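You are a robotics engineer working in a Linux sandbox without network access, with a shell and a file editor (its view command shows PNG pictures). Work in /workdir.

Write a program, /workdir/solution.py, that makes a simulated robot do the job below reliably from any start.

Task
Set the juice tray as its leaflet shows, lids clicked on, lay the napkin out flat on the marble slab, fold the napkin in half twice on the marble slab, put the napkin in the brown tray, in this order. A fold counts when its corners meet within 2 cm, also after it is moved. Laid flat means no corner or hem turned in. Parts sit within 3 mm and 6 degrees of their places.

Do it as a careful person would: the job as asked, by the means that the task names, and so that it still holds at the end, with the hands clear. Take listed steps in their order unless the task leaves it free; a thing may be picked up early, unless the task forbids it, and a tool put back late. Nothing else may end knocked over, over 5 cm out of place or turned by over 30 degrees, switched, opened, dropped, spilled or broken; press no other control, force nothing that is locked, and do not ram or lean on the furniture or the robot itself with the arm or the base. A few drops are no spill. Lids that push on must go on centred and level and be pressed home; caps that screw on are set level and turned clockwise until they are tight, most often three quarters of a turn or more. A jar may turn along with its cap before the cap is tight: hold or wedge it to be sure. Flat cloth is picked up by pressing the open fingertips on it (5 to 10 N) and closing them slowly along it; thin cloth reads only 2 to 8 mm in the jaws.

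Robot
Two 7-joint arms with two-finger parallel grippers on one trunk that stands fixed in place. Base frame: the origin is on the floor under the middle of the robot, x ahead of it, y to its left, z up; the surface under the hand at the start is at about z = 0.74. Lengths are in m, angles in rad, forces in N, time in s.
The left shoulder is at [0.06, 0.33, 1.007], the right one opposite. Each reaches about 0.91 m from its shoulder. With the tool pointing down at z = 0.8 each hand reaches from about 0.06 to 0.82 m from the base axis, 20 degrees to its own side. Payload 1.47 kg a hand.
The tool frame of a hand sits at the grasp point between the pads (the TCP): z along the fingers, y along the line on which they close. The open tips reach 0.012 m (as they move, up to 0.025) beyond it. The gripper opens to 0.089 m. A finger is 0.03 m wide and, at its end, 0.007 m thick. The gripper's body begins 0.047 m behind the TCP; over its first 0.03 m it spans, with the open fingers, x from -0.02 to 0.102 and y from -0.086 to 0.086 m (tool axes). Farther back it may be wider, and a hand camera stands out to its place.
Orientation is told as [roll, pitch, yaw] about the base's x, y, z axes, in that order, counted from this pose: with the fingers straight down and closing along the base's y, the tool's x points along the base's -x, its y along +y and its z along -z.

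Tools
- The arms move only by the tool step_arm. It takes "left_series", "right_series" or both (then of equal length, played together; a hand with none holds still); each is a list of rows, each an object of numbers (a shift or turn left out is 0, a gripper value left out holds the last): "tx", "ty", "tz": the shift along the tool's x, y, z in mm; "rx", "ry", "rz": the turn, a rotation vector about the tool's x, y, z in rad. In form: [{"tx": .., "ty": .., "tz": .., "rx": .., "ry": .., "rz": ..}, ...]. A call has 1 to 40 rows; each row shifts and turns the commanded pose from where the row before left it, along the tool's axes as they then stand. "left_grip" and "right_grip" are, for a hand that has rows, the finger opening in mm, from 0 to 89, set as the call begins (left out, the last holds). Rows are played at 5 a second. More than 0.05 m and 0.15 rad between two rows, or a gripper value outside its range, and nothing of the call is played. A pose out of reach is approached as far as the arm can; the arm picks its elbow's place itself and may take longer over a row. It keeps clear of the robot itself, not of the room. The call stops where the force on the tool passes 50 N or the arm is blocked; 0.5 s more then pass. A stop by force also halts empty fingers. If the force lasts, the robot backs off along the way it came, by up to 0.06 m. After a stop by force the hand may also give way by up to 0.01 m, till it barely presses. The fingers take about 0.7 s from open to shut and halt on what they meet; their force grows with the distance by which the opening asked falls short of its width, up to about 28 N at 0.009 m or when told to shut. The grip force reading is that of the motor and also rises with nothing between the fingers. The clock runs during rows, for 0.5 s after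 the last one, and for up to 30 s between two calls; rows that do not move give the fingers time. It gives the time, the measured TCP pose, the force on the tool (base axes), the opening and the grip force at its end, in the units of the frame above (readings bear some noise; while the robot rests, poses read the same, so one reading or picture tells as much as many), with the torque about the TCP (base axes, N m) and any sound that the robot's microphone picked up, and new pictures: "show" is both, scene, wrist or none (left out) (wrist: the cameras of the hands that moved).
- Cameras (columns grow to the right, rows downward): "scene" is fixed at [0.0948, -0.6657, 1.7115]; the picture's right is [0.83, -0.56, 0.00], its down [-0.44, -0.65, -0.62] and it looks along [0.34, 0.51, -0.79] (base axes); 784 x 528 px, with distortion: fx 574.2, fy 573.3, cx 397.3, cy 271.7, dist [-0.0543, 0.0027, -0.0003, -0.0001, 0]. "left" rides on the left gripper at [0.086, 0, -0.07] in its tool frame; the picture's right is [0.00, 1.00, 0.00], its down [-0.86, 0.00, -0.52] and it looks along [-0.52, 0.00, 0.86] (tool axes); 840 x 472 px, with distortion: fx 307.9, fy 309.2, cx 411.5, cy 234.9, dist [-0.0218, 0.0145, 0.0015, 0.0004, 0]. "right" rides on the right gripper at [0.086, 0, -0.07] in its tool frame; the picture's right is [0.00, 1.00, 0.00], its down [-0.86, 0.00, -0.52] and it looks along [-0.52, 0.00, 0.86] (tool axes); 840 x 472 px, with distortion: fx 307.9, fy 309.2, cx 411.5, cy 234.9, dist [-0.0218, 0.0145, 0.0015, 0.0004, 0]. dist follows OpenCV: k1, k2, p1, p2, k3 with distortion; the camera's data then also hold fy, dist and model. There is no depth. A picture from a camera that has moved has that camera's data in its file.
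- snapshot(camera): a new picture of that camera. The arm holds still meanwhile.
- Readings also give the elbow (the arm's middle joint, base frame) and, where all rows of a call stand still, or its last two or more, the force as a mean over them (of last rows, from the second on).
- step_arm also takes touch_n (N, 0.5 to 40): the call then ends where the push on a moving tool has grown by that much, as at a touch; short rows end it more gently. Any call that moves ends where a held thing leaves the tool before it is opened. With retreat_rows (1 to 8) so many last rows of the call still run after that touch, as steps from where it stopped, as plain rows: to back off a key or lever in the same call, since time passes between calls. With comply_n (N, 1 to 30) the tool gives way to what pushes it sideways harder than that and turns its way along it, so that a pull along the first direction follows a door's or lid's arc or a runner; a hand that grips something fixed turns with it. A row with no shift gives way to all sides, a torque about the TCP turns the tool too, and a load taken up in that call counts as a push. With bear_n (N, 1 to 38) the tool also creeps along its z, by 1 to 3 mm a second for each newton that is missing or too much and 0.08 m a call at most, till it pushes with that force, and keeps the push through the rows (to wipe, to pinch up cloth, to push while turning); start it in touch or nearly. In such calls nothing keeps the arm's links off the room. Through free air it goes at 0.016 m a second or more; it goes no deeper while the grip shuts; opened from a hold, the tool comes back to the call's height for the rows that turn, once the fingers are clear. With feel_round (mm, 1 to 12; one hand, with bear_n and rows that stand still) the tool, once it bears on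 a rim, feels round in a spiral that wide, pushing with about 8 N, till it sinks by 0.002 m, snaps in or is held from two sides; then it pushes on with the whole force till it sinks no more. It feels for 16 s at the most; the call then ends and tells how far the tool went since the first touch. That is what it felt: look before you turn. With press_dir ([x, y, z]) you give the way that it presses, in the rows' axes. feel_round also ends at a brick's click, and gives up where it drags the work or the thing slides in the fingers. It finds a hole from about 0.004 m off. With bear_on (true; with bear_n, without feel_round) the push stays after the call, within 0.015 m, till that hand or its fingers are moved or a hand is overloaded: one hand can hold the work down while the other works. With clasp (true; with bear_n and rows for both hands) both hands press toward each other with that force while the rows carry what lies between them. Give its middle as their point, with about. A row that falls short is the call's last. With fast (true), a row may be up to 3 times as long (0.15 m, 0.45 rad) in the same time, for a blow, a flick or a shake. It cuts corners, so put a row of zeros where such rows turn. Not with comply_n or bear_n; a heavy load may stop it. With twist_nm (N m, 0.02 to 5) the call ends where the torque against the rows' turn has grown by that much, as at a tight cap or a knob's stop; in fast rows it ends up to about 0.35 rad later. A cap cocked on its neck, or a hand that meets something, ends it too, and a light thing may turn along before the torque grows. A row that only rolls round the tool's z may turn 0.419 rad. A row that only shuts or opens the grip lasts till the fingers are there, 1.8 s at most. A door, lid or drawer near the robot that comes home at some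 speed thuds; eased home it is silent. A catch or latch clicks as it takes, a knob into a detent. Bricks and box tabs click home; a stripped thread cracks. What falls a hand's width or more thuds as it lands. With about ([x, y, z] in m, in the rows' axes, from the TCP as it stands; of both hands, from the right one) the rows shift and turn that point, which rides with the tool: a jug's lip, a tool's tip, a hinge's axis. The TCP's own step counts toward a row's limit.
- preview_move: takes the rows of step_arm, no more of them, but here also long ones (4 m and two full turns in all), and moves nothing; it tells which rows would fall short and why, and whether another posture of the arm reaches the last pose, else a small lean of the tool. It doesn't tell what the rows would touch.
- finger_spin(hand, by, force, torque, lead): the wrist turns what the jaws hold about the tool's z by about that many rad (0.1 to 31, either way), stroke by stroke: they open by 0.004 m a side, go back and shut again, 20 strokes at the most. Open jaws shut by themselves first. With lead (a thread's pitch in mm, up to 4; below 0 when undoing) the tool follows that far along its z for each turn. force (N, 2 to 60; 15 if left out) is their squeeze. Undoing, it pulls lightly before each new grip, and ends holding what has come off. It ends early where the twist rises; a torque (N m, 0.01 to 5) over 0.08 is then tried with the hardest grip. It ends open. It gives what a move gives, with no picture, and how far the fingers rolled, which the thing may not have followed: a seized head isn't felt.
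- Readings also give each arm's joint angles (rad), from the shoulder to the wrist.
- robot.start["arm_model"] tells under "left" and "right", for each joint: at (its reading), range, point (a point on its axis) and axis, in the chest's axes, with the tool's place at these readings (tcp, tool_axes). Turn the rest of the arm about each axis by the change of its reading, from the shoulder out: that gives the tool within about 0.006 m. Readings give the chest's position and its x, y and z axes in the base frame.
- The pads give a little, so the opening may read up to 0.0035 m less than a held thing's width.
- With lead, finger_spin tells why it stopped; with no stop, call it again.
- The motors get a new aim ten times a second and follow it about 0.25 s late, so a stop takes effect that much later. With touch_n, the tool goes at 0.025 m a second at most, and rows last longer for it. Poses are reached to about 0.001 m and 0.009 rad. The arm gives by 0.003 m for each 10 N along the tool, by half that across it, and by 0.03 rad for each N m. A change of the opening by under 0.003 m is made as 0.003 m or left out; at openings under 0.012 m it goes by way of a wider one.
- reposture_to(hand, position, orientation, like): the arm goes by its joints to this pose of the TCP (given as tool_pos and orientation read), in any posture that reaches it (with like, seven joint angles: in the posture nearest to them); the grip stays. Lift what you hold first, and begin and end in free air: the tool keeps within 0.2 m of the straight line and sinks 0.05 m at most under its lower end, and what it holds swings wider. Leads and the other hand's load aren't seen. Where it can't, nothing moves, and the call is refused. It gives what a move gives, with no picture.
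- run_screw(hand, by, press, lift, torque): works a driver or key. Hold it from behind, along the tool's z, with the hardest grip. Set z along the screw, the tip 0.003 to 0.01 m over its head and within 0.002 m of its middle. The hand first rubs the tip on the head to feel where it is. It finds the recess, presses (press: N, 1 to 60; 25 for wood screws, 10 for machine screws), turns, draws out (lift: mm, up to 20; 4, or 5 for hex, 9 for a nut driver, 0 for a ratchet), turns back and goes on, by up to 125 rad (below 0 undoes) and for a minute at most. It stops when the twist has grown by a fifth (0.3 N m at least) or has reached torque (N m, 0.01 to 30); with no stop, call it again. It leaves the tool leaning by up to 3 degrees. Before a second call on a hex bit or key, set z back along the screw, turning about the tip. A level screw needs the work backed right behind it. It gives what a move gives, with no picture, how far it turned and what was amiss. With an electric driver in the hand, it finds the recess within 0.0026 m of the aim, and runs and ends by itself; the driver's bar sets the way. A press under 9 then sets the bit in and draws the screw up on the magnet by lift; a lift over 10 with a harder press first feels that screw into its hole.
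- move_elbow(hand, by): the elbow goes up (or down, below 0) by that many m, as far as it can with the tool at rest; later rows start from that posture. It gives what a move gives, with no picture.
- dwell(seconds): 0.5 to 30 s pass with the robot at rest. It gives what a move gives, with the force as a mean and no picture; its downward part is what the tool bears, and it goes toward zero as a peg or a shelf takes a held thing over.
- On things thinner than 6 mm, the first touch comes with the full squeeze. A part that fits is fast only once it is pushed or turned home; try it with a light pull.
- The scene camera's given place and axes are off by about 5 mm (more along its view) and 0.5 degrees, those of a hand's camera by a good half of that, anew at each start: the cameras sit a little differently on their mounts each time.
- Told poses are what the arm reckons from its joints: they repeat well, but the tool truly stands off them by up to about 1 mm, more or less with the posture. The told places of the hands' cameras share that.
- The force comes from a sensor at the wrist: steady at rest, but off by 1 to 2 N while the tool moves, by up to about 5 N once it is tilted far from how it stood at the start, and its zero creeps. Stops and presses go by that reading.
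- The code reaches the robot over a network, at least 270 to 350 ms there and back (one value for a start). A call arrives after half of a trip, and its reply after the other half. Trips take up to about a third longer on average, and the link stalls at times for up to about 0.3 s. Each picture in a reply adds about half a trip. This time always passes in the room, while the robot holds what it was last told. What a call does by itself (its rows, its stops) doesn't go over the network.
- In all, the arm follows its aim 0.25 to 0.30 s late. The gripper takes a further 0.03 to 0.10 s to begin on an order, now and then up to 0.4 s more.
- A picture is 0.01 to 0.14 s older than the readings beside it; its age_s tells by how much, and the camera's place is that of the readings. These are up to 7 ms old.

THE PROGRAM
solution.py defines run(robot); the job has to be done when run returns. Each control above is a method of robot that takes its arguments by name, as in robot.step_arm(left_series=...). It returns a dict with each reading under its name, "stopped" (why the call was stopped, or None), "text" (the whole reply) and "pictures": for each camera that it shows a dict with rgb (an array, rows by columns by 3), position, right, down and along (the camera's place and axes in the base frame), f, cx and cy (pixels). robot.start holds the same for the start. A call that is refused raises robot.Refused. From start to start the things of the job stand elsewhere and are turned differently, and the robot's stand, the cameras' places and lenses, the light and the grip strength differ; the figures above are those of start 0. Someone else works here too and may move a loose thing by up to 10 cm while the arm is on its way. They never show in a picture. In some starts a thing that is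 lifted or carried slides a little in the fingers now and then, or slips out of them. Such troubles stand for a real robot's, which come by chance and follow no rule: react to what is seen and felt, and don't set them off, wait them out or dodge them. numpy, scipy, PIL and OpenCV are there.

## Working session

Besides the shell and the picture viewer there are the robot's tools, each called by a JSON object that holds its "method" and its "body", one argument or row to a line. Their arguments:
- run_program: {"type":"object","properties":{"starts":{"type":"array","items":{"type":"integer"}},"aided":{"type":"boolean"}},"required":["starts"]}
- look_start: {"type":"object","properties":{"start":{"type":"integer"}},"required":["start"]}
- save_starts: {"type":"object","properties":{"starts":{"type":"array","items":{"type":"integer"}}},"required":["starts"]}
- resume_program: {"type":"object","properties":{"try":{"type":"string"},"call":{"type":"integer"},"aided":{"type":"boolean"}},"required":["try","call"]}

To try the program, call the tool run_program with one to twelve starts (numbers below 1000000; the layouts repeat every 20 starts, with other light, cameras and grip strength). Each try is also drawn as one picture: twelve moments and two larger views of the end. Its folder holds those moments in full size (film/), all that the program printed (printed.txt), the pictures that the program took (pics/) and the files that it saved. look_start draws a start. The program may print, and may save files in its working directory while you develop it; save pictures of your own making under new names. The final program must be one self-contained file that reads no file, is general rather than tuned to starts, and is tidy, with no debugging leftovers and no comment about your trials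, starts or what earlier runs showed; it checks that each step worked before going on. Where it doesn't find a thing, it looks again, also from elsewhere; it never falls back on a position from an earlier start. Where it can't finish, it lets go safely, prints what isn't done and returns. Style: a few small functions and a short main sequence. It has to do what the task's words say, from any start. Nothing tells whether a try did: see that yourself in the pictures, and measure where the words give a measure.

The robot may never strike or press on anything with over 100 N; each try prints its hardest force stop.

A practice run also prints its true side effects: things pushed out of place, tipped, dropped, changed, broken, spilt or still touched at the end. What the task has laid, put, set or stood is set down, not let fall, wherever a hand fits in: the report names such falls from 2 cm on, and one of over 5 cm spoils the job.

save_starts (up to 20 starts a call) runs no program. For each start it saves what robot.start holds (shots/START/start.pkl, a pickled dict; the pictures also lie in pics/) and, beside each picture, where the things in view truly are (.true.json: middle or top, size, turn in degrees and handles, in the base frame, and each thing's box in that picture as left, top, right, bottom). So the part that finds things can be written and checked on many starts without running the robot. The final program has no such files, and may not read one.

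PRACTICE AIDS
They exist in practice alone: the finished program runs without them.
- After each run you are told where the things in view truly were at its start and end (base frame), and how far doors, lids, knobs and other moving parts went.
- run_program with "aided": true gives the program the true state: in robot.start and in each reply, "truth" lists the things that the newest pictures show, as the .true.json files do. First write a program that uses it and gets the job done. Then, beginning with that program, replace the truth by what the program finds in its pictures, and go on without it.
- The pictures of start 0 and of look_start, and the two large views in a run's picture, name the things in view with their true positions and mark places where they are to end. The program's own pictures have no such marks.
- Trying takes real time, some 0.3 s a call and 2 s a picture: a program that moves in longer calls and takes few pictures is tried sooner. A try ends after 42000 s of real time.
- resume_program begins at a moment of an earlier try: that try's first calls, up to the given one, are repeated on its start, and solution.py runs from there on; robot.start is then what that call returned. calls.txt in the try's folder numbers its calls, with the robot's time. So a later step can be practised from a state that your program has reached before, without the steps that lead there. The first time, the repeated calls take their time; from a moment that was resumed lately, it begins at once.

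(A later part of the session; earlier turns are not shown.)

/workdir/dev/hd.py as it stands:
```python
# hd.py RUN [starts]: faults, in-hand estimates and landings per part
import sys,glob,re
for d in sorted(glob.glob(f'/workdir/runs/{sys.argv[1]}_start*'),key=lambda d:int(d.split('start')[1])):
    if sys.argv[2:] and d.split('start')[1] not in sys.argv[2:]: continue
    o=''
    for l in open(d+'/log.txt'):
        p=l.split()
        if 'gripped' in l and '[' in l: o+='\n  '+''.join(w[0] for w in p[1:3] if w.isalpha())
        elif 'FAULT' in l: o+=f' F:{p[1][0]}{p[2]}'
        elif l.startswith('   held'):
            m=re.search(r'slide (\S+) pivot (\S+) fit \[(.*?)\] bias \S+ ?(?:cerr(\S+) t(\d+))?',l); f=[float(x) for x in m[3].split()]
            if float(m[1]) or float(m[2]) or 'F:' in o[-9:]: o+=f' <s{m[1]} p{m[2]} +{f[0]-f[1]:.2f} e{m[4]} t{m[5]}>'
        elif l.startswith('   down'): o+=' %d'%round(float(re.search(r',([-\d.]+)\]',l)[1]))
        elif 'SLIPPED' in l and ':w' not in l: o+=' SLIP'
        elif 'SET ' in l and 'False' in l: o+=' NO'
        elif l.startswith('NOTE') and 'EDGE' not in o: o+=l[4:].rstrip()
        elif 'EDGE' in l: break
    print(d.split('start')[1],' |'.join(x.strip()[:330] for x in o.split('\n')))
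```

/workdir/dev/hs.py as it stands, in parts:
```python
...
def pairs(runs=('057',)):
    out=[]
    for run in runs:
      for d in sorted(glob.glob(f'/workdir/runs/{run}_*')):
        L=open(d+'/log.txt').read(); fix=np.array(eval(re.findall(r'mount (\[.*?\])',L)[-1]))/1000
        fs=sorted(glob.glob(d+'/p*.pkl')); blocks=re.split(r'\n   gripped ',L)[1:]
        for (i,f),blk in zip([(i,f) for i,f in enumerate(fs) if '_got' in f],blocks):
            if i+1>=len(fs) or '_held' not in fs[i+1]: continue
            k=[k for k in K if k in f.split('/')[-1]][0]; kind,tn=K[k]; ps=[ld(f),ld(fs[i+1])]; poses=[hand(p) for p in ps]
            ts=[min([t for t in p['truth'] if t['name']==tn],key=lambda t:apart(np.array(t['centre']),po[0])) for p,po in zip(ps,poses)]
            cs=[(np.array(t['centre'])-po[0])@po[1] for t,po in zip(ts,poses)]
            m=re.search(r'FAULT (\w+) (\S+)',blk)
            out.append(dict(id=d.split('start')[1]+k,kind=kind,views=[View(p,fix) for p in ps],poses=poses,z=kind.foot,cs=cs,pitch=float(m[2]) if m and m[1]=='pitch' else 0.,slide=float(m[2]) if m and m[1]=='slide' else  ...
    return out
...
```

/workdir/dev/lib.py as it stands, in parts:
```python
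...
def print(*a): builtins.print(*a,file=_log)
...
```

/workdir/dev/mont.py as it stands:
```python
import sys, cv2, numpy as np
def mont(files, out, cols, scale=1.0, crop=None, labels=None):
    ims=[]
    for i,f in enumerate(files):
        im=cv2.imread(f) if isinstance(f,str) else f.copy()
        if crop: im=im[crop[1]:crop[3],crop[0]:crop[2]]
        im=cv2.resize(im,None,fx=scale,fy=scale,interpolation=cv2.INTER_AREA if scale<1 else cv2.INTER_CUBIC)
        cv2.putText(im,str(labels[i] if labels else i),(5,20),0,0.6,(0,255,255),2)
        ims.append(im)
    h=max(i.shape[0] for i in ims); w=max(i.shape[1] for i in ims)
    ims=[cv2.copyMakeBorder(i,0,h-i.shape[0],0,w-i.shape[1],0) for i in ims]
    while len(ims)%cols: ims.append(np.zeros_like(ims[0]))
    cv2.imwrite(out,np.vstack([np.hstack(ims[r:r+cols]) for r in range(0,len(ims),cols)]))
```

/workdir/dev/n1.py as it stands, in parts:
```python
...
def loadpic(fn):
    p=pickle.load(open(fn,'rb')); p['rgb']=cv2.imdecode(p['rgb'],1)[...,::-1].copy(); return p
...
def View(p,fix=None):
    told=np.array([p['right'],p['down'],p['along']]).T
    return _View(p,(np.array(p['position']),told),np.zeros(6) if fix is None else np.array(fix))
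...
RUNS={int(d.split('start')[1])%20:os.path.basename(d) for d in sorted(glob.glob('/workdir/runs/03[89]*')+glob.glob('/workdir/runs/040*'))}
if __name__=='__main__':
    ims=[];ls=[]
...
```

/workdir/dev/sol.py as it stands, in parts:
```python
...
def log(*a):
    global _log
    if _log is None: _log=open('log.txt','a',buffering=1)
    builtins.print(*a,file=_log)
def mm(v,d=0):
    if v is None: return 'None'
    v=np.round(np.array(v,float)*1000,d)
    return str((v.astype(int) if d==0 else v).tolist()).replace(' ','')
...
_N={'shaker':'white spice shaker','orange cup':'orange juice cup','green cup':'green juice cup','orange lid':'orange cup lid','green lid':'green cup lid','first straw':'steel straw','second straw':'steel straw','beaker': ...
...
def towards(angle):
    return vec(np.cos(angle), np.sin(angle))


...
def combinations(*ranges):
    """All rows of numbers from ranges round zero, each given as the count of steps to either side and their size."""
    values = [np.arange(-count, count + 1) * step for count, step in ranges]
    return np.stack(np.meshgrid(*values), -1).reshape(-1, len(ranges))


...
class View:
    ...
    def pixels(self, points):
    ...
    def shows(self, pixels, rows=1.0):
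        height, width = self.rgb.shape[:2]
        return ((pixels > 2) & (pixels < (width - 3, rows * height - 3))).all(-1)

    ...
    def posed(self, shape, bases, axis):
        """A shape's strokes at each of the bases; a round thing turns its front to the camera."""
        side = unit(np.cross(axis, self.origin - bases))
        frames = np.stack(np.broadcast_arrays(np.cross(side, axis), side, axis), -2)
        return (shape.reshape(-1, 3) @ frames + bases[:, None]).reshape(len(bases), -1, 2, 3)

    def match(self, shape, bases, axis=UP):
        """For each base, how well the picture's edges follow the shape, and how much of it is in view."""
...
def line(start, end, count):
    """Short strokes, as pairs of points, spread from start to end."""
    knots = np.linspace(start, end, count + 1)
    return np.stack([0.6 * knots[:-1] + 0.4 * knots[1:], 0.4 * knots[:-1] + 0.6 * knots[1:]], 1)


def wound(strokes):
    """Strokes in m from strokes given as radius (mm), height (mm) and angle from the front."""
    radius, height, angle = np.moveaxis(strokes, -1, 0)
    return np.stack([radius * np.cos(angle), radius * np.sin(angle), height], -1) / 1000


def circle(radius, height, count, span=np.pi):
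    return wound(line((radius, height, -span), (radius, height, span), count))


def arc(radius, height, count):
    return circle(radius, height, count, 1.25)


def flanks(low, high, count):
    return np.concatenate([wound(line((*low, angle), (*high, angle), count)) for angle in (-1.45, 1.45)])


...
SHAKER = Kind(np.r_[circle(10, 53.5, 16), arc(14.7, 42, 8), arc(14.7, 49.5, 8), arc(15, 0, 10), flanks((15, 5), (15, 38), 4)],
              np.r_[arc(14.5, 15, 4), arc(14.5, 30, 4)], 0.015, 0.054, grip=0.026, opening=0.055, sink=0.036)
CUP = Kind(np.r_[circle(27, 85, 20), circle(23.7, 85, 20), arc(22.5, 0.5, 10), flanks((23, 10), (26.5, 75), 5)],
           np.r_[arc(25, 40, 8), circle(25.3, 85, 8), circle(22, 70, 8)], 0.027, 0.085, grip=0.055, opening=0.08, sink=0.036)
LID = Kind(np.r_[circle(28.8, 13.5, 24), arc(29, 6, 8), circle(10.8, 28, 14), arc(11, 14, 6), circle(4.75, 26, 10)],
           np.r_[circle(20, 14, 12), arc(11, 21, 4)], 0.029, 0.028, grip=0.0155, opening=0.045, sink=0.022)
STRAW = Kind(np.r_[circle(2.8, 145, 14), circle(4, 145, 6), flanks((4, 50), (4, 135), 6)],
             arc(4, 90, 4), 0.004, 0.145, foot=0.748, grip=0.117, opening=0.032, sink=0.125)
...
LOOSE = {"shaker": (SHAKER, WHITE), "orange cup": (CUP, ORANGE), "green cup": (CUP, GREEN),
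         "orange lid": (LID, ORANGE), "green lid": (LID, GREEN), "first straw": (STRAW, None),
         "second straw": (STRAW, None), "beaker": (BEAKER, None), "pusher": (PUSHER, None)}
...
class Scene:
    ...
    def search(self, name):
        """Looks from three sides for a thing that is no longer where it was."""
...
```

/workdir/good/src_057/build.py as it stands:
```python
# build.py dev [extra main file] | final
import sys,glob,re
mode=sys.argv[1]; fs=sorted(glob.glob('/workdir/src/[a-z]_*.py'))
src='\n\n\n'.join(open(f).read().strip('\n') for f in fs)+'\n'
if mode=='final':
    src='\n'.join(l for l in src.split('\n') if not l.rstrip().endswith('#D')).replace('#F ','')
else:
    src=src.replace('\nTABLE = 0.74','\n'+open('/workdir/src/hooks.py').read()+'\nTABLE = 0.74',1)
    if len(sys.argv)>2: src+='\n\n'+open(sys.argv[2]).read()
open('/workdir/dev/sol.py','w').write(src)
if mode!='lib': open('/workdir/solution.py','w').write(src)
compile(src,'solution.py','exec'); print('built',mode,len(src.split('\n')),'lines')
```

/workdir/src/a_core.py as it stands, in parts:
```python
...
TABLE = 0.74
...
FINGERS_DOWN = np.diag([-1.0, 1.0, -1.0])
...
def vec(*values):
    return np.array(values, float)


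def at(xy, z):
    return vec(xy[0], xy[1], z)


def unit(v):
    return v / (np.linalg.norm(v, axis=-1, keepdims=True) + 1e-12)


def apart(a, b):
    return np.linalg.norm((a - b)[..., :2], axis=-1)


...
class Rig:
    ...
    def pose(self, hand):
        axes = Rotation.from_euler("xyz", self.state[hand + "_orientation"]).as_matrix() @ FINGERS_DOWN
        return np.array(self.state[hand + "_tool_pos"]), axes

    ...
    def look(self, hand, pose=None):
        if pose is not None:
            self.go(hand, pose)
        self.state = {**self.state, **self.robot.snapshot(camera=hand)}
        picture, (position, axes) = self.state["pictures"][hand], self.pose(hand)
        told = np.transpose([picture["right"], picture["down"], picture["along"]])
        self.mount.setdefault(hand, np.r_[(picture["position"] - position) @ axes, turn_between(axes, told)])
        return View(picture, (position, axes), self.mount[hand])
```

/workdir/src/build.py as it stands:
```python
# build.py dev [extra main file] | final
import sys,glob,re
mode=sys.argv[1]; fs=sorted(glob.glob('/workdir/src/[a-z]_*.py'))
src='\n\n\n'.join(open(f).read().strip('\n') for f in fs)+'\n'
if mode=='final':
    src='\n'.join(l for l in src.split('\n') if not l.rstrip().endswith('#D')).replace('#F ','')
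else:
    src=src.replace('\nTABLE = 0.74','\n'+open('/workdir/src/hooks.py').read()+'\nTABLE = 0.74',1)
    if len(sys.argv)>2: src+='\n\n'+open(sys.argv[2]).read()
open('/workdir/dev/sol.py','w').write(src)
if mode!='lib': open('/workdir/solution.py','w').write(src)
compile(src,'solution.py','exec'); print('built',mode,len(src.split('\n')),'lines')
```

{"method": "run_program", "body": {
  "starts": [73,78,81,82],
  "aided": true
}}

```text
start 73: the program ran to its end; ended at 402 s after 205 calls; force stops 0; side effects: none; picture: runs/060_start73/film.png
truly, at the start (base frame, m): white spice shaker middle [0.44, -0.41, 0.767], turned -24.0 degrees; green juice cup middle [0.353, -0.019, 0.783], turned 37.0 degrees; steel straw middle [0.564, -0.398, 0.82], turned -103.0 degrees; orange juice cup middle [0.343, -0.107, 0.782], turned -97.0 degrees; steel straw middle [0.606, -0.408, 0.82], turned -103.0 degrees; green cup lid middle [0.344, -0.377, 0.754], turned -13.0 degrees; orange cup lid middle [0.351, -0.26, 0.754], turned -86.0 degrees; napkin middle [0.664, 0.198, 0.757], its own corners [[0.756, 0.261, 0.744], [0.77, 0.177, 0.747], [0.667, 0.067, 0.777], [0.562, 0.25, 0.741]], 37% lying open; marble slab top [0.465, 0.175, 0.74], turned -90.0 degrees; brown tray top [0.545, -0.135, 0.746], turned -90.0 degrees; brown tray middle [0.545, -0.19, 0.751], turned -90.0 degrees; black pulp beaker middle [0.355, -0.472, 0.767], turned -90.0 degrees; steel straw holder middle [0.585, -0.403, 0.762], turned -103.0 degrees; green froth sieve middle [0.44, -0.505, 0.752], turned -90.0 degrees; green pusher middle [0.52, -0.51, 0.781], turned -90.0 degrees; clear shot beaker middle [0.355, -0.557, 0.767], turned -90.0 degrees
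truly, at the end (base frame, m): white spice shaker middle [0.546, -0.291, 0.773], turned -160.0 degrees; green juice cup middle [0.612, -0.292, 0.788], turned -6.0 degrees; steel straw middle [0.525, -0.425, 0.744], turned 180.0 degrees; orange juice cup middle [0.478, -0.292, 0.788], turned -146.0 degrees; steel straw middle [0.631, -0.4, 0.757], turned 156.0 degrees; green cup lid middle [0.572, -0.363, 0.769], turned -3.0 degrees; orange cup lid middle [0.358, -0.293, 0.754], turned -91.0 degrees; napkin middle [0.664, 0.198, 0.757], its own corners [[0.756, 0.261, 0.744], [0.77, 0.177, 0.747], [0.667, 0.067, 0.777], [0.562, 0.25, 0.741]], 37% lying open; marble slab top [0.465, 0.175, 0.74], turned -90.0 degrees; brown tray top [0.545, -0.135, 0.746], turned -90.0 degrees; brown tray middle [0.545, -0.19, 0.751], turned -90.0 degrees; steel straw holder middle [0.585, -0.403, 0.762], turned -102.0 degrees; black pulp beaker middle [0.355, -0.472, 0.767], turned -90.0 degrees; leaflet middle [0.812, -0.191, 0.873], turned -85.0 degrees; green pusher middle [0.52, -0.514, 0.781], turned -90.0 degrees; green froth sieve middle [0.44, -0.505, 0.752], turned -90.0 degrees

start 78: the program ran to its end; ended at 388 s after 205 calls; force stops 0; side effects: jt lid orange is still touched; picture: runs/060_start78/film.png
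truly, at the start (base frame, m): white spice shaker middle [0.394, -0.34, 0.767], turned -109.0 degrees; green juice cup middle [0.386, -0.02, 0.782], turned -177.0 degrees; steel straw middle [0.623, -0.357, 0.82], turned -74.0 degrees; orange juice cup middle [0.323, -0.103, 0.782], turned -36.0 degrees; steel straw middle [0.665, -0.344, 0.82], turned -74.0 degrees; green cup lid middle [0.37, -0.275, 0.754], turned -92.0 degrees; orange cup lid middle [0.38, -0.187, 0.754], turned -86.0 degrees; napkin middle [0.673, 0.25, 0.756], its own corners [[0.755, 0.307, 0.764], [0.781, 0.234, 0.741], [0.701, 0.109, 0.746], [0.562, 0.29, 0.741]], 39% lying open; marble slab top [0.465, 0.225, 0.74], turned -90.0 degrees; brown tray top [0.545, -0.085, 0.746], turned -90.0 degrees; clear juicing bowl middle [0.38, -0.65, 0.767], turned -90.0 degrees; clear shot beaker middle [0.355, -0.507, 0.767], turned -90.0 degrees; white wiper cage middle [0.37, -0.805, 0.771], turned -70.0 degrees; orange shaft seal middle [0.455, -0.535, 0.746], turned -90.0 degrees; black pulp beaker middle [0.355, -0.422, 0.767], turned -90.0 degrees; green froth sieve middle [0.44, -0.455, 0.752], turned -90.0 degrees
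truly, at the end (base frame, m): white spice shaker middle [0.545, -0.243, 0.773], turned -149.0 degrees; green juice cup middle [0.611, -0.242, 0.788], turned 150.0 degrees; orange juice cup middle [0.479, -0.241, 0.788], turned -66.0 degrees; green cup lid middle [0.404, -0.273, 0.754], turned -98.0 degrees; orange cup lid middle [0.113, -0.138, 0.067], turned 9.0 degrees; napkin middle [0.673, 0.25, 0.756], its own corners [[0.755, 0.307, 0.764], [0.781, 0.234, 0.741], [0.701, 0.109, 0.746], [0.562, 0.29, 0.741]], 39% lying open; marble slab top [0.465, 0.225, 0.74], turned -90.0 degrees; brown tray top [0.545, -0.085, 0.746], turned -90.0 degrees; brown tray middle [0.545, -0.14, 0.751], turned -90.0 degrees; leaflet middle [0.834, -0.099, 0.873], turned -96.0 degrees

start 81: the program ran to its end; ended at 373 s after 205 calls; force stops 0; side effects: none; picture: runs/060_start81/film.png
truly, at the start (base frame, m): white spice shaker middle [0.394, -0.28, 0.767], turned 161.0 degrees; green juice cup middle [0.38, 0.045, 0.782], turned -125.0 degrees; steel straw middle [0.456, -0.309, 0.82], turned -117.0 degrees; orange juice cup middle [0.398, -0.06, 0.782], turned -89.0 degrees; steel straw middle [0.496, -0.329, 0.82], turned -117.0 degrees; green cup lid middle [0.326, -0.241, 0.754], turned 178.0 degrees; orange cup lid middle [0.342, -0.15, 0.754], turned 62.0 degrees; napkin middle [0.705, 0.302, 0.756], its own corners [[0.777, 0.391, 0.746], [0.805, 0.328, 0.747], [0.748, 0.169, 0.741], [0.601, 0.333, 0.741]], 36% lying open; marble slab top [0.465, 0.275, 0.74], turned -90.0 degrees; brown tray top [0.545, -0.035, 0.746], turned -90.0 degrees; steel straw holder middle [0.476, -0.319, 0.762], turned -117.0 degrees; green pusher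 middle [0.52, -0.41, 0.781], turned -90.0 degrees; black pulp beaker middle [0.355, -0.372, 0.767], turned -90.0 degrees; brown tray middle [0.545, -0.09, 0.751], turned -90.0 degrees; green froth sieve middle [0.44, -0.405, 0.752], turned -90.0 degrees; clear shot beaker middle [0.355, -0.457, 0.767], turned -90.0 degrees
truly, at the end (base frame, m): white spice shaker middle [0.546, -0.192, 0.773], turned -10.0 degrees; green juice cup middle [0.611, -0.192, 0.788], turned -160.0 degrees; steel straw middle [0.501, -0.275, 0.813], turned -103.0 degrees; orange juice cup middle [0.48, -0.192, 0.788], turned -138.0 degrees; steel straw middle [0.487, -0.255, 0.813], turned -118.0 degrees; green cup lid middle [0.364, -0.23, 0.754], turned 179.0 degrees; orange cup lid middle [0.37, -0.145, 0.754], turned 71.0 degrees; napkin middle [0.705, 0.302, 0.756], its own corners [[0.777, 0.391, 0.746], [0.805, 0.328, 0.747], [0.748, 0.169, 0.741], [0.601, 0.333, 0.741]], 36% lying open; marble slab top [0.465, 0.275, 0.74], turned -90.0 degrees; brown tray top [0.545, -0.035, 0.746], turned -90.0 degrees; brown tray middle [0.545, -0.09, 0.751], turned -90.0 degrees; steel straw holder middle [0.476, -0.319, 0.762], turned -116.0 degrees; black pulp beaker middle [0.355, -0.372, 0.767], turned -90.0 degrees; green pusher middle [0.52, -0.41, 0.781], turned -90.0 degrees; leaflet middle [0.819, -0.091, 0.873], turned -81.0 degrees; green froth sieve middle [0.44, -0.405, 0.752], turned -90.0 degrees

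start 82: the program ran to its end; ended at 380 s after 205 calls; force stops 0; side effects: none; picture: runs/060_start82/film.png
truly, at the start (base frame, m): white spice shaker middle [0.531, -0.29, 0.767], turned -88.0 degrees; green juice cup middle [0.402, -0.131, 0.782], turned -83.0 degrees; steel straw middle [0.618, -0.294, 0.82], turned -103.0 degrees; orange juice cup middle [0.4, 0.089, 0.783], turned -121.0 degrees; steel straw middle [0.661, -0.303, 0.82], turned -103.0 degrees; green cup lid middle [0.428, -0.217, 0.754], turned -95.0 degrees; orange cup lid middle [0.401, -0.297, 0.754], turned 176.0 degrees; napkin middle [0.708, 0.332, 0.756], its own corners [[0.807, 0.376, 0.754], [0.805, 0.294, 0.744], [0.66, 0.182, 0.764], [0.615, 0.416, 0.741]], 44% lying open; marble slab top [0.515, 0.275, 0.74], turned -90.0 degrees; brown tray top [0.595, -0.035, 0.746], turned -90.0 degrees; amber auger middle [0.53, -0.785, 0.773], turned -65.0 degrees; white wiper cage middle [0.42, -0.755, 0.771], turned -70.0 degrees; steel strainer cone middle [0.465, -0.857, 0.776], turned -90.0 degrees; red juicer base middle [0.615, -0.635, 0.805], turned -90.0 degrees; clear juicing bowl middle [0.43, -0.6, 0.767], turned -90.0 degrees; orange shaft seal middle [0.505, -0.485, 0.746], turned -90.0 degrees
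truly, at the end (base frame, m): white spice shaker middle [0.595, -0.192, 0.773], turned -167.0 degrees; green juice cup middle [0.661, -0.191, 0.788], turned -93.0 degrees; steel straw middle [0.511, -0.382, 0.744], turned -89.0 degrees; orange juice cup middle [0.529, -0.192, 0.788], turned -155.0 degrees; steel straw middle [0.66, -0.275, 0.813], turned -118.0 degrees; green cup lid middle [0.569, -0.229, 0.761], turned -150.0 degrees; orange cup lid middle [0.471, -0.248, 0.764], turned 158.0 degrees; napkin middle [0.708, 0.332, 0.756], its own corners [[0.807, 0.376, 0.754], [0.805, 0.294, 0.744], [0.66, 0.182, 0.764], [0.615, 0.416, 0.741]], 44% lying open; marble slab top [0.515, 0.275, 0.74], turned -90.0 degrees; brown tray top [0.595, -0.035, 0.746], turned -90.0 degrees; brown tray middle [0.595, -0.09, 0.751], turned -90.0 degrees; steel straw holder middle [0.639, -0.299, 0.762], turned -103.0 degrees; black pulp beaker middle [0.405, -0.372, 0.767], turned -90.0 degrees; leaflet middle [0.862, -0.088, 0.873], turned -89.0 degrees; green pusher middle [0.57, -0.41, 0.781], turned -90.0 degrees; green froth sieve middle [0.49, -0.407, 0.752], turned -90.0 degrees
```

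```bash
cd /workdir; python dev/hd.py 060; grep -h -E "FELL|mount" runs/060*/log.txt | cut -c1-100; for s in 73 78 81 82; do grep -o "err\[.*\]" runs/060_start$s/log.txt | tail -14 | tr -d 'err\n'; echo; done; cd dev; cat > fl.py <<'E'
from n1 import *
ims=[];ls=[]
for d in sorted(glob.glob('/workdir/runs/060*')):
    fs=sorted(glob.glob(d+'/*fell*.pkl'))
    for fn in (fs[3],fs[4],fs[10]):
        p=loadpic(fn); ims.append(p['rgb'][:330,150:670,::-1].copy()); ls.append(d[-2:]+fn.split('fell')[1][:-4])
print(p['keys'])
mont(ims,'m1.png',3,0.95,labels=ls)
E
python fl.py
```

```text
73  |s 0 |oc 0 |gc -1 |fs F:d0.45827513729017977 |ss F:d0.7653245874281548 |ol F:d0.20091172890374365 |gl F:d0.7640546129960707
78  |s 0 |oc 1 |gc 0 |fs F:d0.2831284939745215 |ss F:d0.30894380038988634 |ol F:d0.6699580184159962 |gl F:d0.16434115949456785
81  |s 0 |oc 0 |gc 0 |fs F:d0.545873181125018 |ss F:d0.2888506996347092 |ol F:d0.1286814667553363 |gl F:d0.11156934486997037
82  |s 0 |oc 0 |gc 0 |fs F:d0.15995441700053706 |ss F:d0.2657673546172698 |ol F:d0.6608921256444779 |gl F:d0.5075134252450575
   mount [3.0,-0.2,0.3,1.6,-0.1,-0.3] n 888 res 0.15 MOUNT [0.08872, -0.00059, -0.06881, -0.4262, -0
   mount [-1.2,-0.1,2.9,6.4,3.5,0.1] n 879 res 0.27 MOUNT [0.08331, 0.00108, -0.0667, -0.41887, -0.4
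FELL first straw [524,-350] [('[525,-425,744]', 90), ('[606,-408,820]', 0)]
FELL second straw [611,-319] [('[525,-425,744]', 90), ('[631,-400,757]', 100)]
FELL orange lid [376,-265] [('[358,-293,754]', 0)]
FELL green lid [548,-312] [('[572,-363,769]', 97)]
   mount [-0.4,-3.2,-1.8,4.3,-1.8,-0.7] n 936 res 0.21 MOUNT [0.08613, -0.00264, -0.07103, -0.42182,
   mount [-1.9,-0.2,-7.3,-2.3,0.4,0.3] n 916 res 0.16 MOUNT [0.0865, -0.00018, -0.07678, -0.42876, -
FELL first straw [612,-314] [('[623,-357,820]', 0), ('[612,-314,813]', 0)]
FELL second straw [619,-322] [('[618,-321,813]', 0), ('[613,-315,812]', 0)]
FELL orange lid [446,-224] [('[113,-138,67]', 22)]
FELL green lid [409,-270] [('[404,-273,754]', 0)]
   mount [-2.0,2.7,0.9,-4.8,-0.1,-0.6] n 968 res 0.23 MOUNT [0.08367, 0.00179, -0.06818, -0.43059, -
   mount [1.9,1.8,1.2,3.4,1.5,-0.5] n 949 res 0.33 MOUNT [0.08597, 0.0006, -0.06852, -0.42146, -0.42
FELL first straw [487,-254] [('[456,-309,820]', 0), ('[487,-255,813]', 1)]
FELL second straw [501,-277] [('[501,-275,813]', 0), ('[487,-255,813]', 1)]
FELL orange lid [360,-157] [('[370,-145,754]', 0)]
FELL green lid [358,-237] [('[364,-230,754]', 0)]
   mount [0.0,0.3,-1.7,5.2,-0.6,-0.8] n 664 res 0.13 MOUNT [0.08665, 0.00063, -0.07102, -0.41909, -0
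   mount [1.3,-2.7,1.9,2.8,2.5,1.2] n 587 res 0.2 MOUNT [0.08888, -0.00314, -0.06784, -0.42499, -0.4
FELL first straw [604,-278] [('[511,-382,744]', 90), ('[661,-303,820]', 0)]
FELL second straw [660,-274] [('[511,-382,744]', 90), ('[660,-275,813]', 0)]
FELL orange lid [485,-229] [('[471,-248,764]', 34)]
FELL green lid [544,-204] [('[569,-229,761]', 175)]
[0,0,1][-1,0][-1,-1][0,0][-1,0,0][0,0][-1,0][0,0][1,1][1,0][0,1][0,0][0,0][0,0]
[0,0,-1][0,0][0,0][0,0][1,0,-1][0,0][0,0][-1,0][0,0][0,-1][0,0][0,0][-1,0][-1,0]
[-1,0,0][-1,0][0,-1][0,0][-2,0,0][-1,0][-1,0][1,-1][1,-2][0,1][0,-1][0,0][1,-1][0,2]
[0,-1,0][0,-1][1,0][0,1][0,1,0][0,0][1,0][1,0][0,-1][0,-1][1,-1][0,0][1,-1][0,-1]
['stopped', 'text', 'taken', 'truth', 'pictures']
```

View /workdir/dev/m1.png

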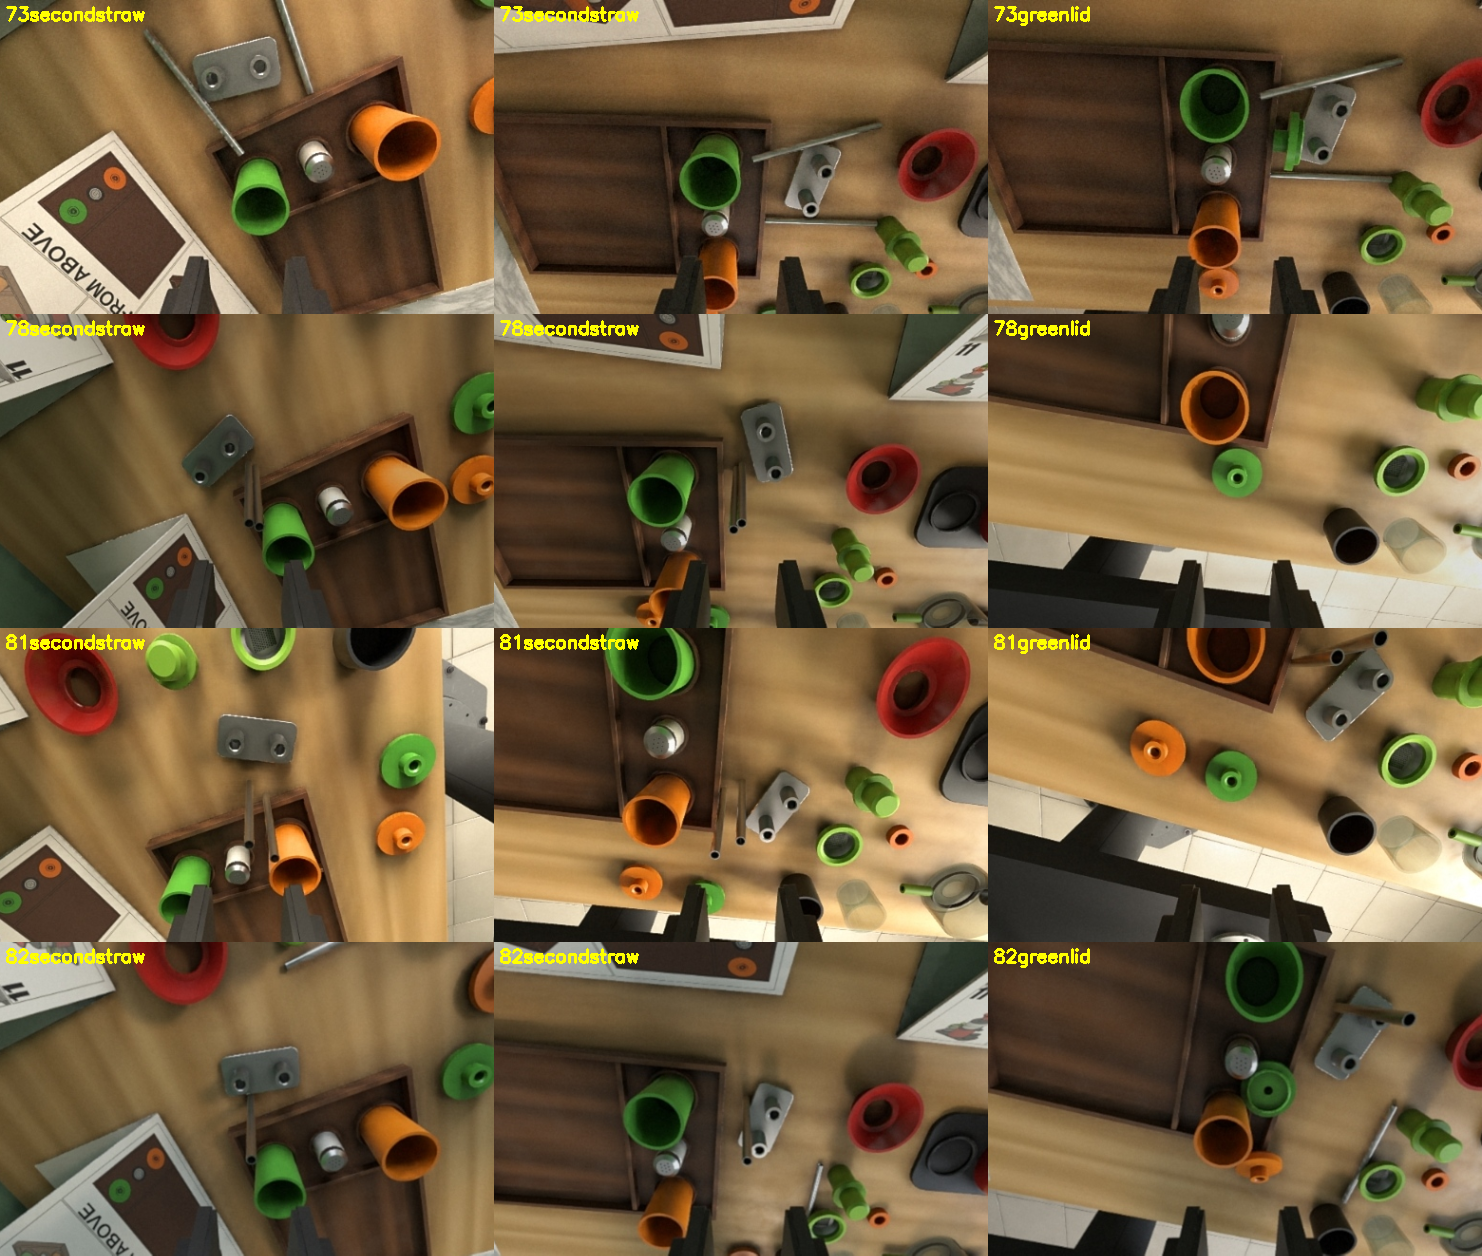

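```bash
cd /workdir
python - <<'E'
def sub(fn,a,b):
    s=open(fn).read(); assert s.count(a)==1,(fn,a,s.count(a)); open(fn,'w').write(s.replace(a,b))
sub('src/a_core.py','''        self.state = {**self.state, **self.robot.snapshot(camera=hand)}
        picture, (position, axes) = self.state["pictures"][hand], self.pose(hand)''','''        picture, (position, axes) = self.robot.snapshot(camera=hand)["pictures"][hand], self.pose(hand)''')
E
python src/build.py lib; cd dev; cat > fd.py <<'E'
# dataset of fallen parts: (label, name, views, centre, truths)
from n1 import *
import re
NAMES={n.replace(' ',''):n for n in LOOSE}
def views_of(d,fs):
    L=open(d+'/log.txt').read(); vs=[]
    for fn in fs:
        p=loadpic(fn); M=re.findall(r'MOUNT (\[.*?\])',L)
        if M: vs.append(sol.View(p,(np.array(p['tool'][0]),Rotation.from_euler('xyz',p['tool'][1]).as_matrix()@FINGERS_DOWN),np.array(eval(M[1]))))
        else: vs.append(View(p,np.array(eval(re.findall(r'mount (\[.*?\])',L)[1]))/1000))
    return vs
def cases(runs=('058','060','059_start74','055_start71')):
    for run in runs:
      for d in sorted(glob.glob(f'/workdir/runs/{run}*')):
        fs=sorted(glob.glob(d+'/*_r_fell*.pkl')+glob.glob(d+'/*_r_search*.pkl'))
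        for i in range(0,len(fs),3):
            name=NAMES[re.search(r'(?:fell|search)(\w+)\.pkl',fs[i])[1]]; vs=views_of(d,fs[i:i+3])
            th={}
            for v in vs:
                for n in {t['name'] for t in v.picture['truth'] or []}: th[n]=[t for t in v.picture['truth'] if t['name']==n]
            c=np.mean([v.origin[:2] for v in vs],0)
            yield d.split('/')[-1].replace('_start','_')+' '+name,name,vs,c,th
def draw(v,shape,base,axis,half=70):
    im=v.rgb[...,::-1].copy(); e=v.pixels(v.posed(shape,base[None],axis))[0]; c=e.reshape(-1,2).mean(0)
    M=np.array([[2,0,half*2-2*c[0]],[0,2,half*2-2*c[1]]],float); im=cv2.warpAffine(im,M,(half*4,half*4),flags=cv2.INTER_CUBIC)
    for a,b in e*2+M[:,2]: cv2.line(im,tuple((a*16).astype(int).tolist()),tuple((b*16).astype(int).tolist()),(255,0,255),1,cv2.LINE_AA,4)
    return im
E
cat > tb.py <<'E'
from fd import *
import time
STEEL=vec(0.08,-0.15)
UNDER=np.r_[circle(29,6,24),circle(23.5,0,16),circle(20.5,0,14),circle(4.75,6,8),arc(29,13.5,8)]
def halo(r,h): return np.r_[flanks((r,0.1*h),(r,0.9*h),6),wound(line((0,-6,0),(0,-8,0),1)),wound(line((0,h+6,0),(0,h+8,0),1))]
BODY={SHAKER:(np.r_[flanks((10,4),(10,38),4),arc(14,20,4)],halo(20,54)),CUP:(np.r_[flanks((17,6),(21,78),5),arc(24,40,4)],halo(32,85)),
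      LID:(np.r_[circle(24,10,12)],circle(34,10,14)),STRAW:(flanks((1,4),(1,141),8),halo(8,145))}
def tinge(view,points,tint):
    colours,seen=view.colours(points); r,g,b=np.moveaxis(np.log(colours),-1,0)
    return np.where(view.shows(view.pixels(points)),np.minimum(np.hypot(r-g-tint[0],0.5*(b-g-tint[1])),0.45),0.3)
def likeness(views,name,middles,axes,parts=False):
    kind,tint=LOOSE[name]; tint=STEEL if tint is None else tint; bases=middles-axes*kind.height/2; E=C=0
    for v in views:
        fit=v.match(kind.edges,bases,axes)[0]
        if kind is LID: fit=np.where(((v.origin-middles)*axes).sum(-1)>0,fit,v.match(UNDER,bases,axes)[0])
        i,o=(tinge(v,v.posed(s,bases,axes)[:,:,0],tint).mean(1) for s in BODY[kind])
        E=E+fit; C=C+o-1.5*i
    return (E/len(views),C/len(views)) if parts else (E+C)/len(views)
def tumbled(views,name,centre,rng,others):
    kind,tint=LOOSE[name]; tint=STEEL if tint is None else tint; low=TABLE+min(kind.radius,kind.height/2)
    spots=rng.uniform(at(centre-0.2,low),at(centre+0.2,low+(0.1 if kind is LID else 0.03)),(2000,200,3))
    spots[...,2]=low+(spots[...,2]-low)*rng.random(spots.shape[:2])
    off=sum(tinge(v,spots,tint) for v in views).ravel(); spots=spots.reshape(-1,3)
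    for base,radius,top in others: off[(apart(spots,base)<radius+0.003)&(spots[:,2]<top)]=9
    middles=np.repeat(spots[np.argsort(off)[:5000]],4,0); axes=unit(rng.normal(size=middles.shape)*(1,1,1 if kind is LID else 0.15))
    keep=np.argsort(-likeness(views,name,middles,axes))[:400]; middles,axes=middles[keep],axes[keep]
    for k in range(16):
        n=len(middles); m=5000//n; s=0.005*0.85**k*rng.random((n,m,1))*2; s[:,0]=0
        tm=middles[:,None]+s*rng.normal(size=(n,m,3))+axes[:,None]*s*rng.normal(size=(n,m,1))*kind.height/0.05
        ta=unit(axes[:,None]+s*rng.normal(size=(n,m,3))/max(kind.height/2,kind.radius))*np.where((rng.random((n,m,1))<0.15)&(s>0),-1,1)
        tm[...,2]=np.maximum(tm[...,2],low-0.001)
        sc=likeness(views,name,tm.reshape(-1,3),ta.reshape(-1,3)).reshape(n,m); b=sc.argmax(1); keep=np.argsort(-sc.max(1))[:max(int(n*0.7),4)]
        middles,axes,score=tm[keep,b[keep]],ta[keep,b[keep]],sc.max(1)[keep]
    return middles[0],axes[0],score[0]
R={sol._N[n]:LOOSE[n][0] for n in LOOSE}
if __name__=='__main__':
  ims=[];ls=[]
  for label,name,vs,c,th in cases():
    if sys.argv[1:] and not re.search(sys.argv[1],label): continue
    kind=LOOSE[name][0]; others=[(np.array(t['centre']),R[n].radius,t['centre'][2]+R[n].height/2) for n in th if n in R and n!=sol._N[name] for t in th[n]]
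    t0=time.time(); m,a,s=tumbled(vs,name,c,np.random.default_rng(0),others); e,cc=likeness(vs,name,m[None],a[None],True)
    ts=th.get(sol._N[name]); t=min(ts,key=lambda t:np.linalg.norm(m-t['centre'])) if ts else None
    print(label,'%.2f e%.2f c%.2f'%(s,e[0],cc[0]),'tilt %.0f'%np.degrees(np.arccos(a[2])),'' if t is None else f"true {t.get('tilt')} err {mm(m-t['centre'])}",'%.0fs'%(time.time()-t0),flush=True)
    v=vs[1]; ims.append(draw(v,UNDER if kind is LID and (v.origin-m)@a<0 else kind.edges,m-a*kind.height/2,a,55)); ls.append(label[2:])
  mont(ims,'m1.png',7,1.0,labels=ls)
E
timeout 570 python tb.py
```

```text
built lib 1304 lines
058_1 orange lid 0.44 e0.47 c-0.03 tilt 116 true 142 err [661,53,765] 6s
058_1 green lid 0.81 e0.70 c0.11 tilt 15 true 16 err [1,1,-1] 6s
058_1 shaker 0.25 e0.21 c0.04 tilt 69 true 90 err [-154,-213,739] 3s
058_1 green cup 0.74 e0.58 c0.16 tilt 76 true 75 err [2,1,1] 4s
058_2 orange lid 0.43 e0.35 c0.08 tilt 10 true 90 err [-9,-4,-13] 7s
058_2 green lid 0.86 e0.62 c0.24 tilt 35 true 37 err [-2,-2,1] 6s
058_2 shaker 0.28 e0.25 c0.03 tilt 83 true 85 err [-160,48,-3] 3s
058_2 green cup 0.71 e0.52 c0.19 tilt 85 true 85 err [-3,-2,-1] 4s
058_3 orange lid 0.67 e0.64 c0.03 tilt 152 true 152 err [0,-1,0] 7s
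058_3 green lid 0.71 e0.54 c0.17 tilt 3 true 0 err [1,0,0] 6s
058_3 shaker 0.32 e0.28 c0.05 tilt 62 true 82 err [1,15,-6] 3s
058_3 green cup 0.69 e0.44 c0.24 tilt 92 true 87 err [1,0,4] 3s
058_7 orange lid 0.65 e0.59 c0.06 tilt 179 true 180 err [1,2,0] 6s
058_7 green lid 0.87 e0.59 c0.27 tilt 177  6s
058_7 shaker 0.28 e0.22 c0.06 tilt 41  3s
058_7 green cup 0.49 e0.24 c0.25 tilt 164  3s
060_73 first straw 0.65 e0.47 c0.17 tilt 88 true 90 err [-1,10,-1] 3s
060_73 second straw 0.67 e0.51 c0.17 tilt 88 true 100 err [101,63,-13] 3s
060_73 orange lid 0.86 e0.66 c0.19 tilt 2 true 0 err [0,1,0] 6s
060_73 green lid 0.45 e0.42 c0.03 tilt 98 true 97 err [-1,1,-1] 6s
060_78 first straw 0.64 e0.52 c0.12 tilt 92 true 0 err [117,87,-69] 3s
060_78 second straw 0.69 e0.56 c0.13 tilt 93 true 0 err [116,88,-67] 3s
060_78 orange lid 0.34 e0.38 c-0.04 tilt 91 true 22 err [380,-60,696] 6s
060_78 green lid 0.90 e0.66 c0.23 tilt 1 true 0 err [0,0,0] 6s
060_81 first straw 0.31 e0.29 c0.01 tilt 93 true 0 err [2,20,-73] 3s
060_81 second straw 0.34 e0.31 c0.02 tilt 98 true 1 err [-29,-35,-65] 3s
060_81 orange lid 0.76 e0.63 c0.13 tilt 1 true 0 err [0,0,-1] 6s
060_81 green lid 0.85 e0.66 c0.19 tilt 2 true 0 err [0,0,-1] 6s
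060_82 first straw 0.42 e0.43 c-0.01 tilt 95 true 0 err [83,-194,-71] 2s
060_82 second straw 0.47 e0.48 c-0.01 tilt 83 true 0 err [113,47,-70] 2s
060_82 orange lid 0.92 e0.68 c0.24 tilt 33 true 34 err [1,0,0] 6s
060_82 green lid 0.52 e0.42 c0.10 tilt 177 true 175 err [0,0,0] 6s
059_74 shaker 0.39 e0.38 c0.01 tilt 94 true 90 err [39,106,2] 3s
055_71 green lid 1.00 e0.67 c0.33 tilt 38 true 39 err [1,1,-1] 6s
055_71 green lid 0.99 e0.65 c0.34 tilt 38 true 39 err [1,2,-1] 6s
055_71 green lid 1.01 e0.67 c0.34 tilt 38 true 39 err [1,2,-1] 6s
055_71 green lid 1.01 e0.67 c0.35 tilt 38 true 39 err [1,2,-1] 6s
```

```bash
cd /workdir/dev; cat > tb2.py <<'E'
from tb import *
ims=[];ls=[]
for label,name,vs,c,th in cases():
    if not re.search('058_[23] shaker|74 shaker|73 second|82 first|058_2 orange',label): continue
    kind=LOOSE[name][0]; t=th[sol._N[name]][-1 if 'second' in name else 0]; m=np.array(t['centre']); tl=np.radians(t['tilt'])
    A=np.array([at(np.sin(tl)*towards(h),np.cos(tl)) for h in np.arange(0,6.283,0.02)]); O=combinations((2,0.001),(2,0.001),(1,0.001))
    M=(m+O[:,None]+0*A).reshape(-1,3); AA=np.tile(A,(len(O),1)); e,cc=likeness(vs,name,M,AA,True); b=(e+cc).argmax(); m,a=M[b],AA[b]
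    base=m-a*kind.height/2; o=''
    for v in vs:
        col=np.log(v.colours(v.posed(BODY[kind][0],base[None],a)[:,:,0])[0][0]); o+=str(np.round(np.median(col[:,[0,2]]-col[:,1:2],0),2))
        ims.append(draw(v,UNDER if kind is LID and (v.origin-m)@a<0 else kind.edges,base,a,60)); ls.append(label[2:])
    print(label,e[b].round(2),cc[b].round(2),o)
mont(ims,'m1.png',6,1.0,labels=ls)
E
python tb2.py
```

```text
058_2 orange lid 0.27 -0.07 [ 0.66 -1.49][ 0.64 -1.37][ 0.68 -1.5 ]
058_2 shaker 0.19 0.05 [ 0.07 -0.17][ 0.06 -0.17][ 0.05 -0.18]
058_3 shaker 0.42 -0.02 [ 0.   -0.06][ 0.02 -0.1 ][ 0.05 -0.17]
060_73 second straw 0.28 0.11 [ 0.01 -0.17][ 0.02 -0.2 ][ 0.02 -0.17]
060_82 first straw 0.22 0.01 [-0.02 -0.1 ][ 0.02 -0.14][ 0.01 -0.16]
059_74 shaker 0.43 -0.19 [-0.  -0.1][ 0.01 -0.1 ][ 0.01 -0.1 ]
```

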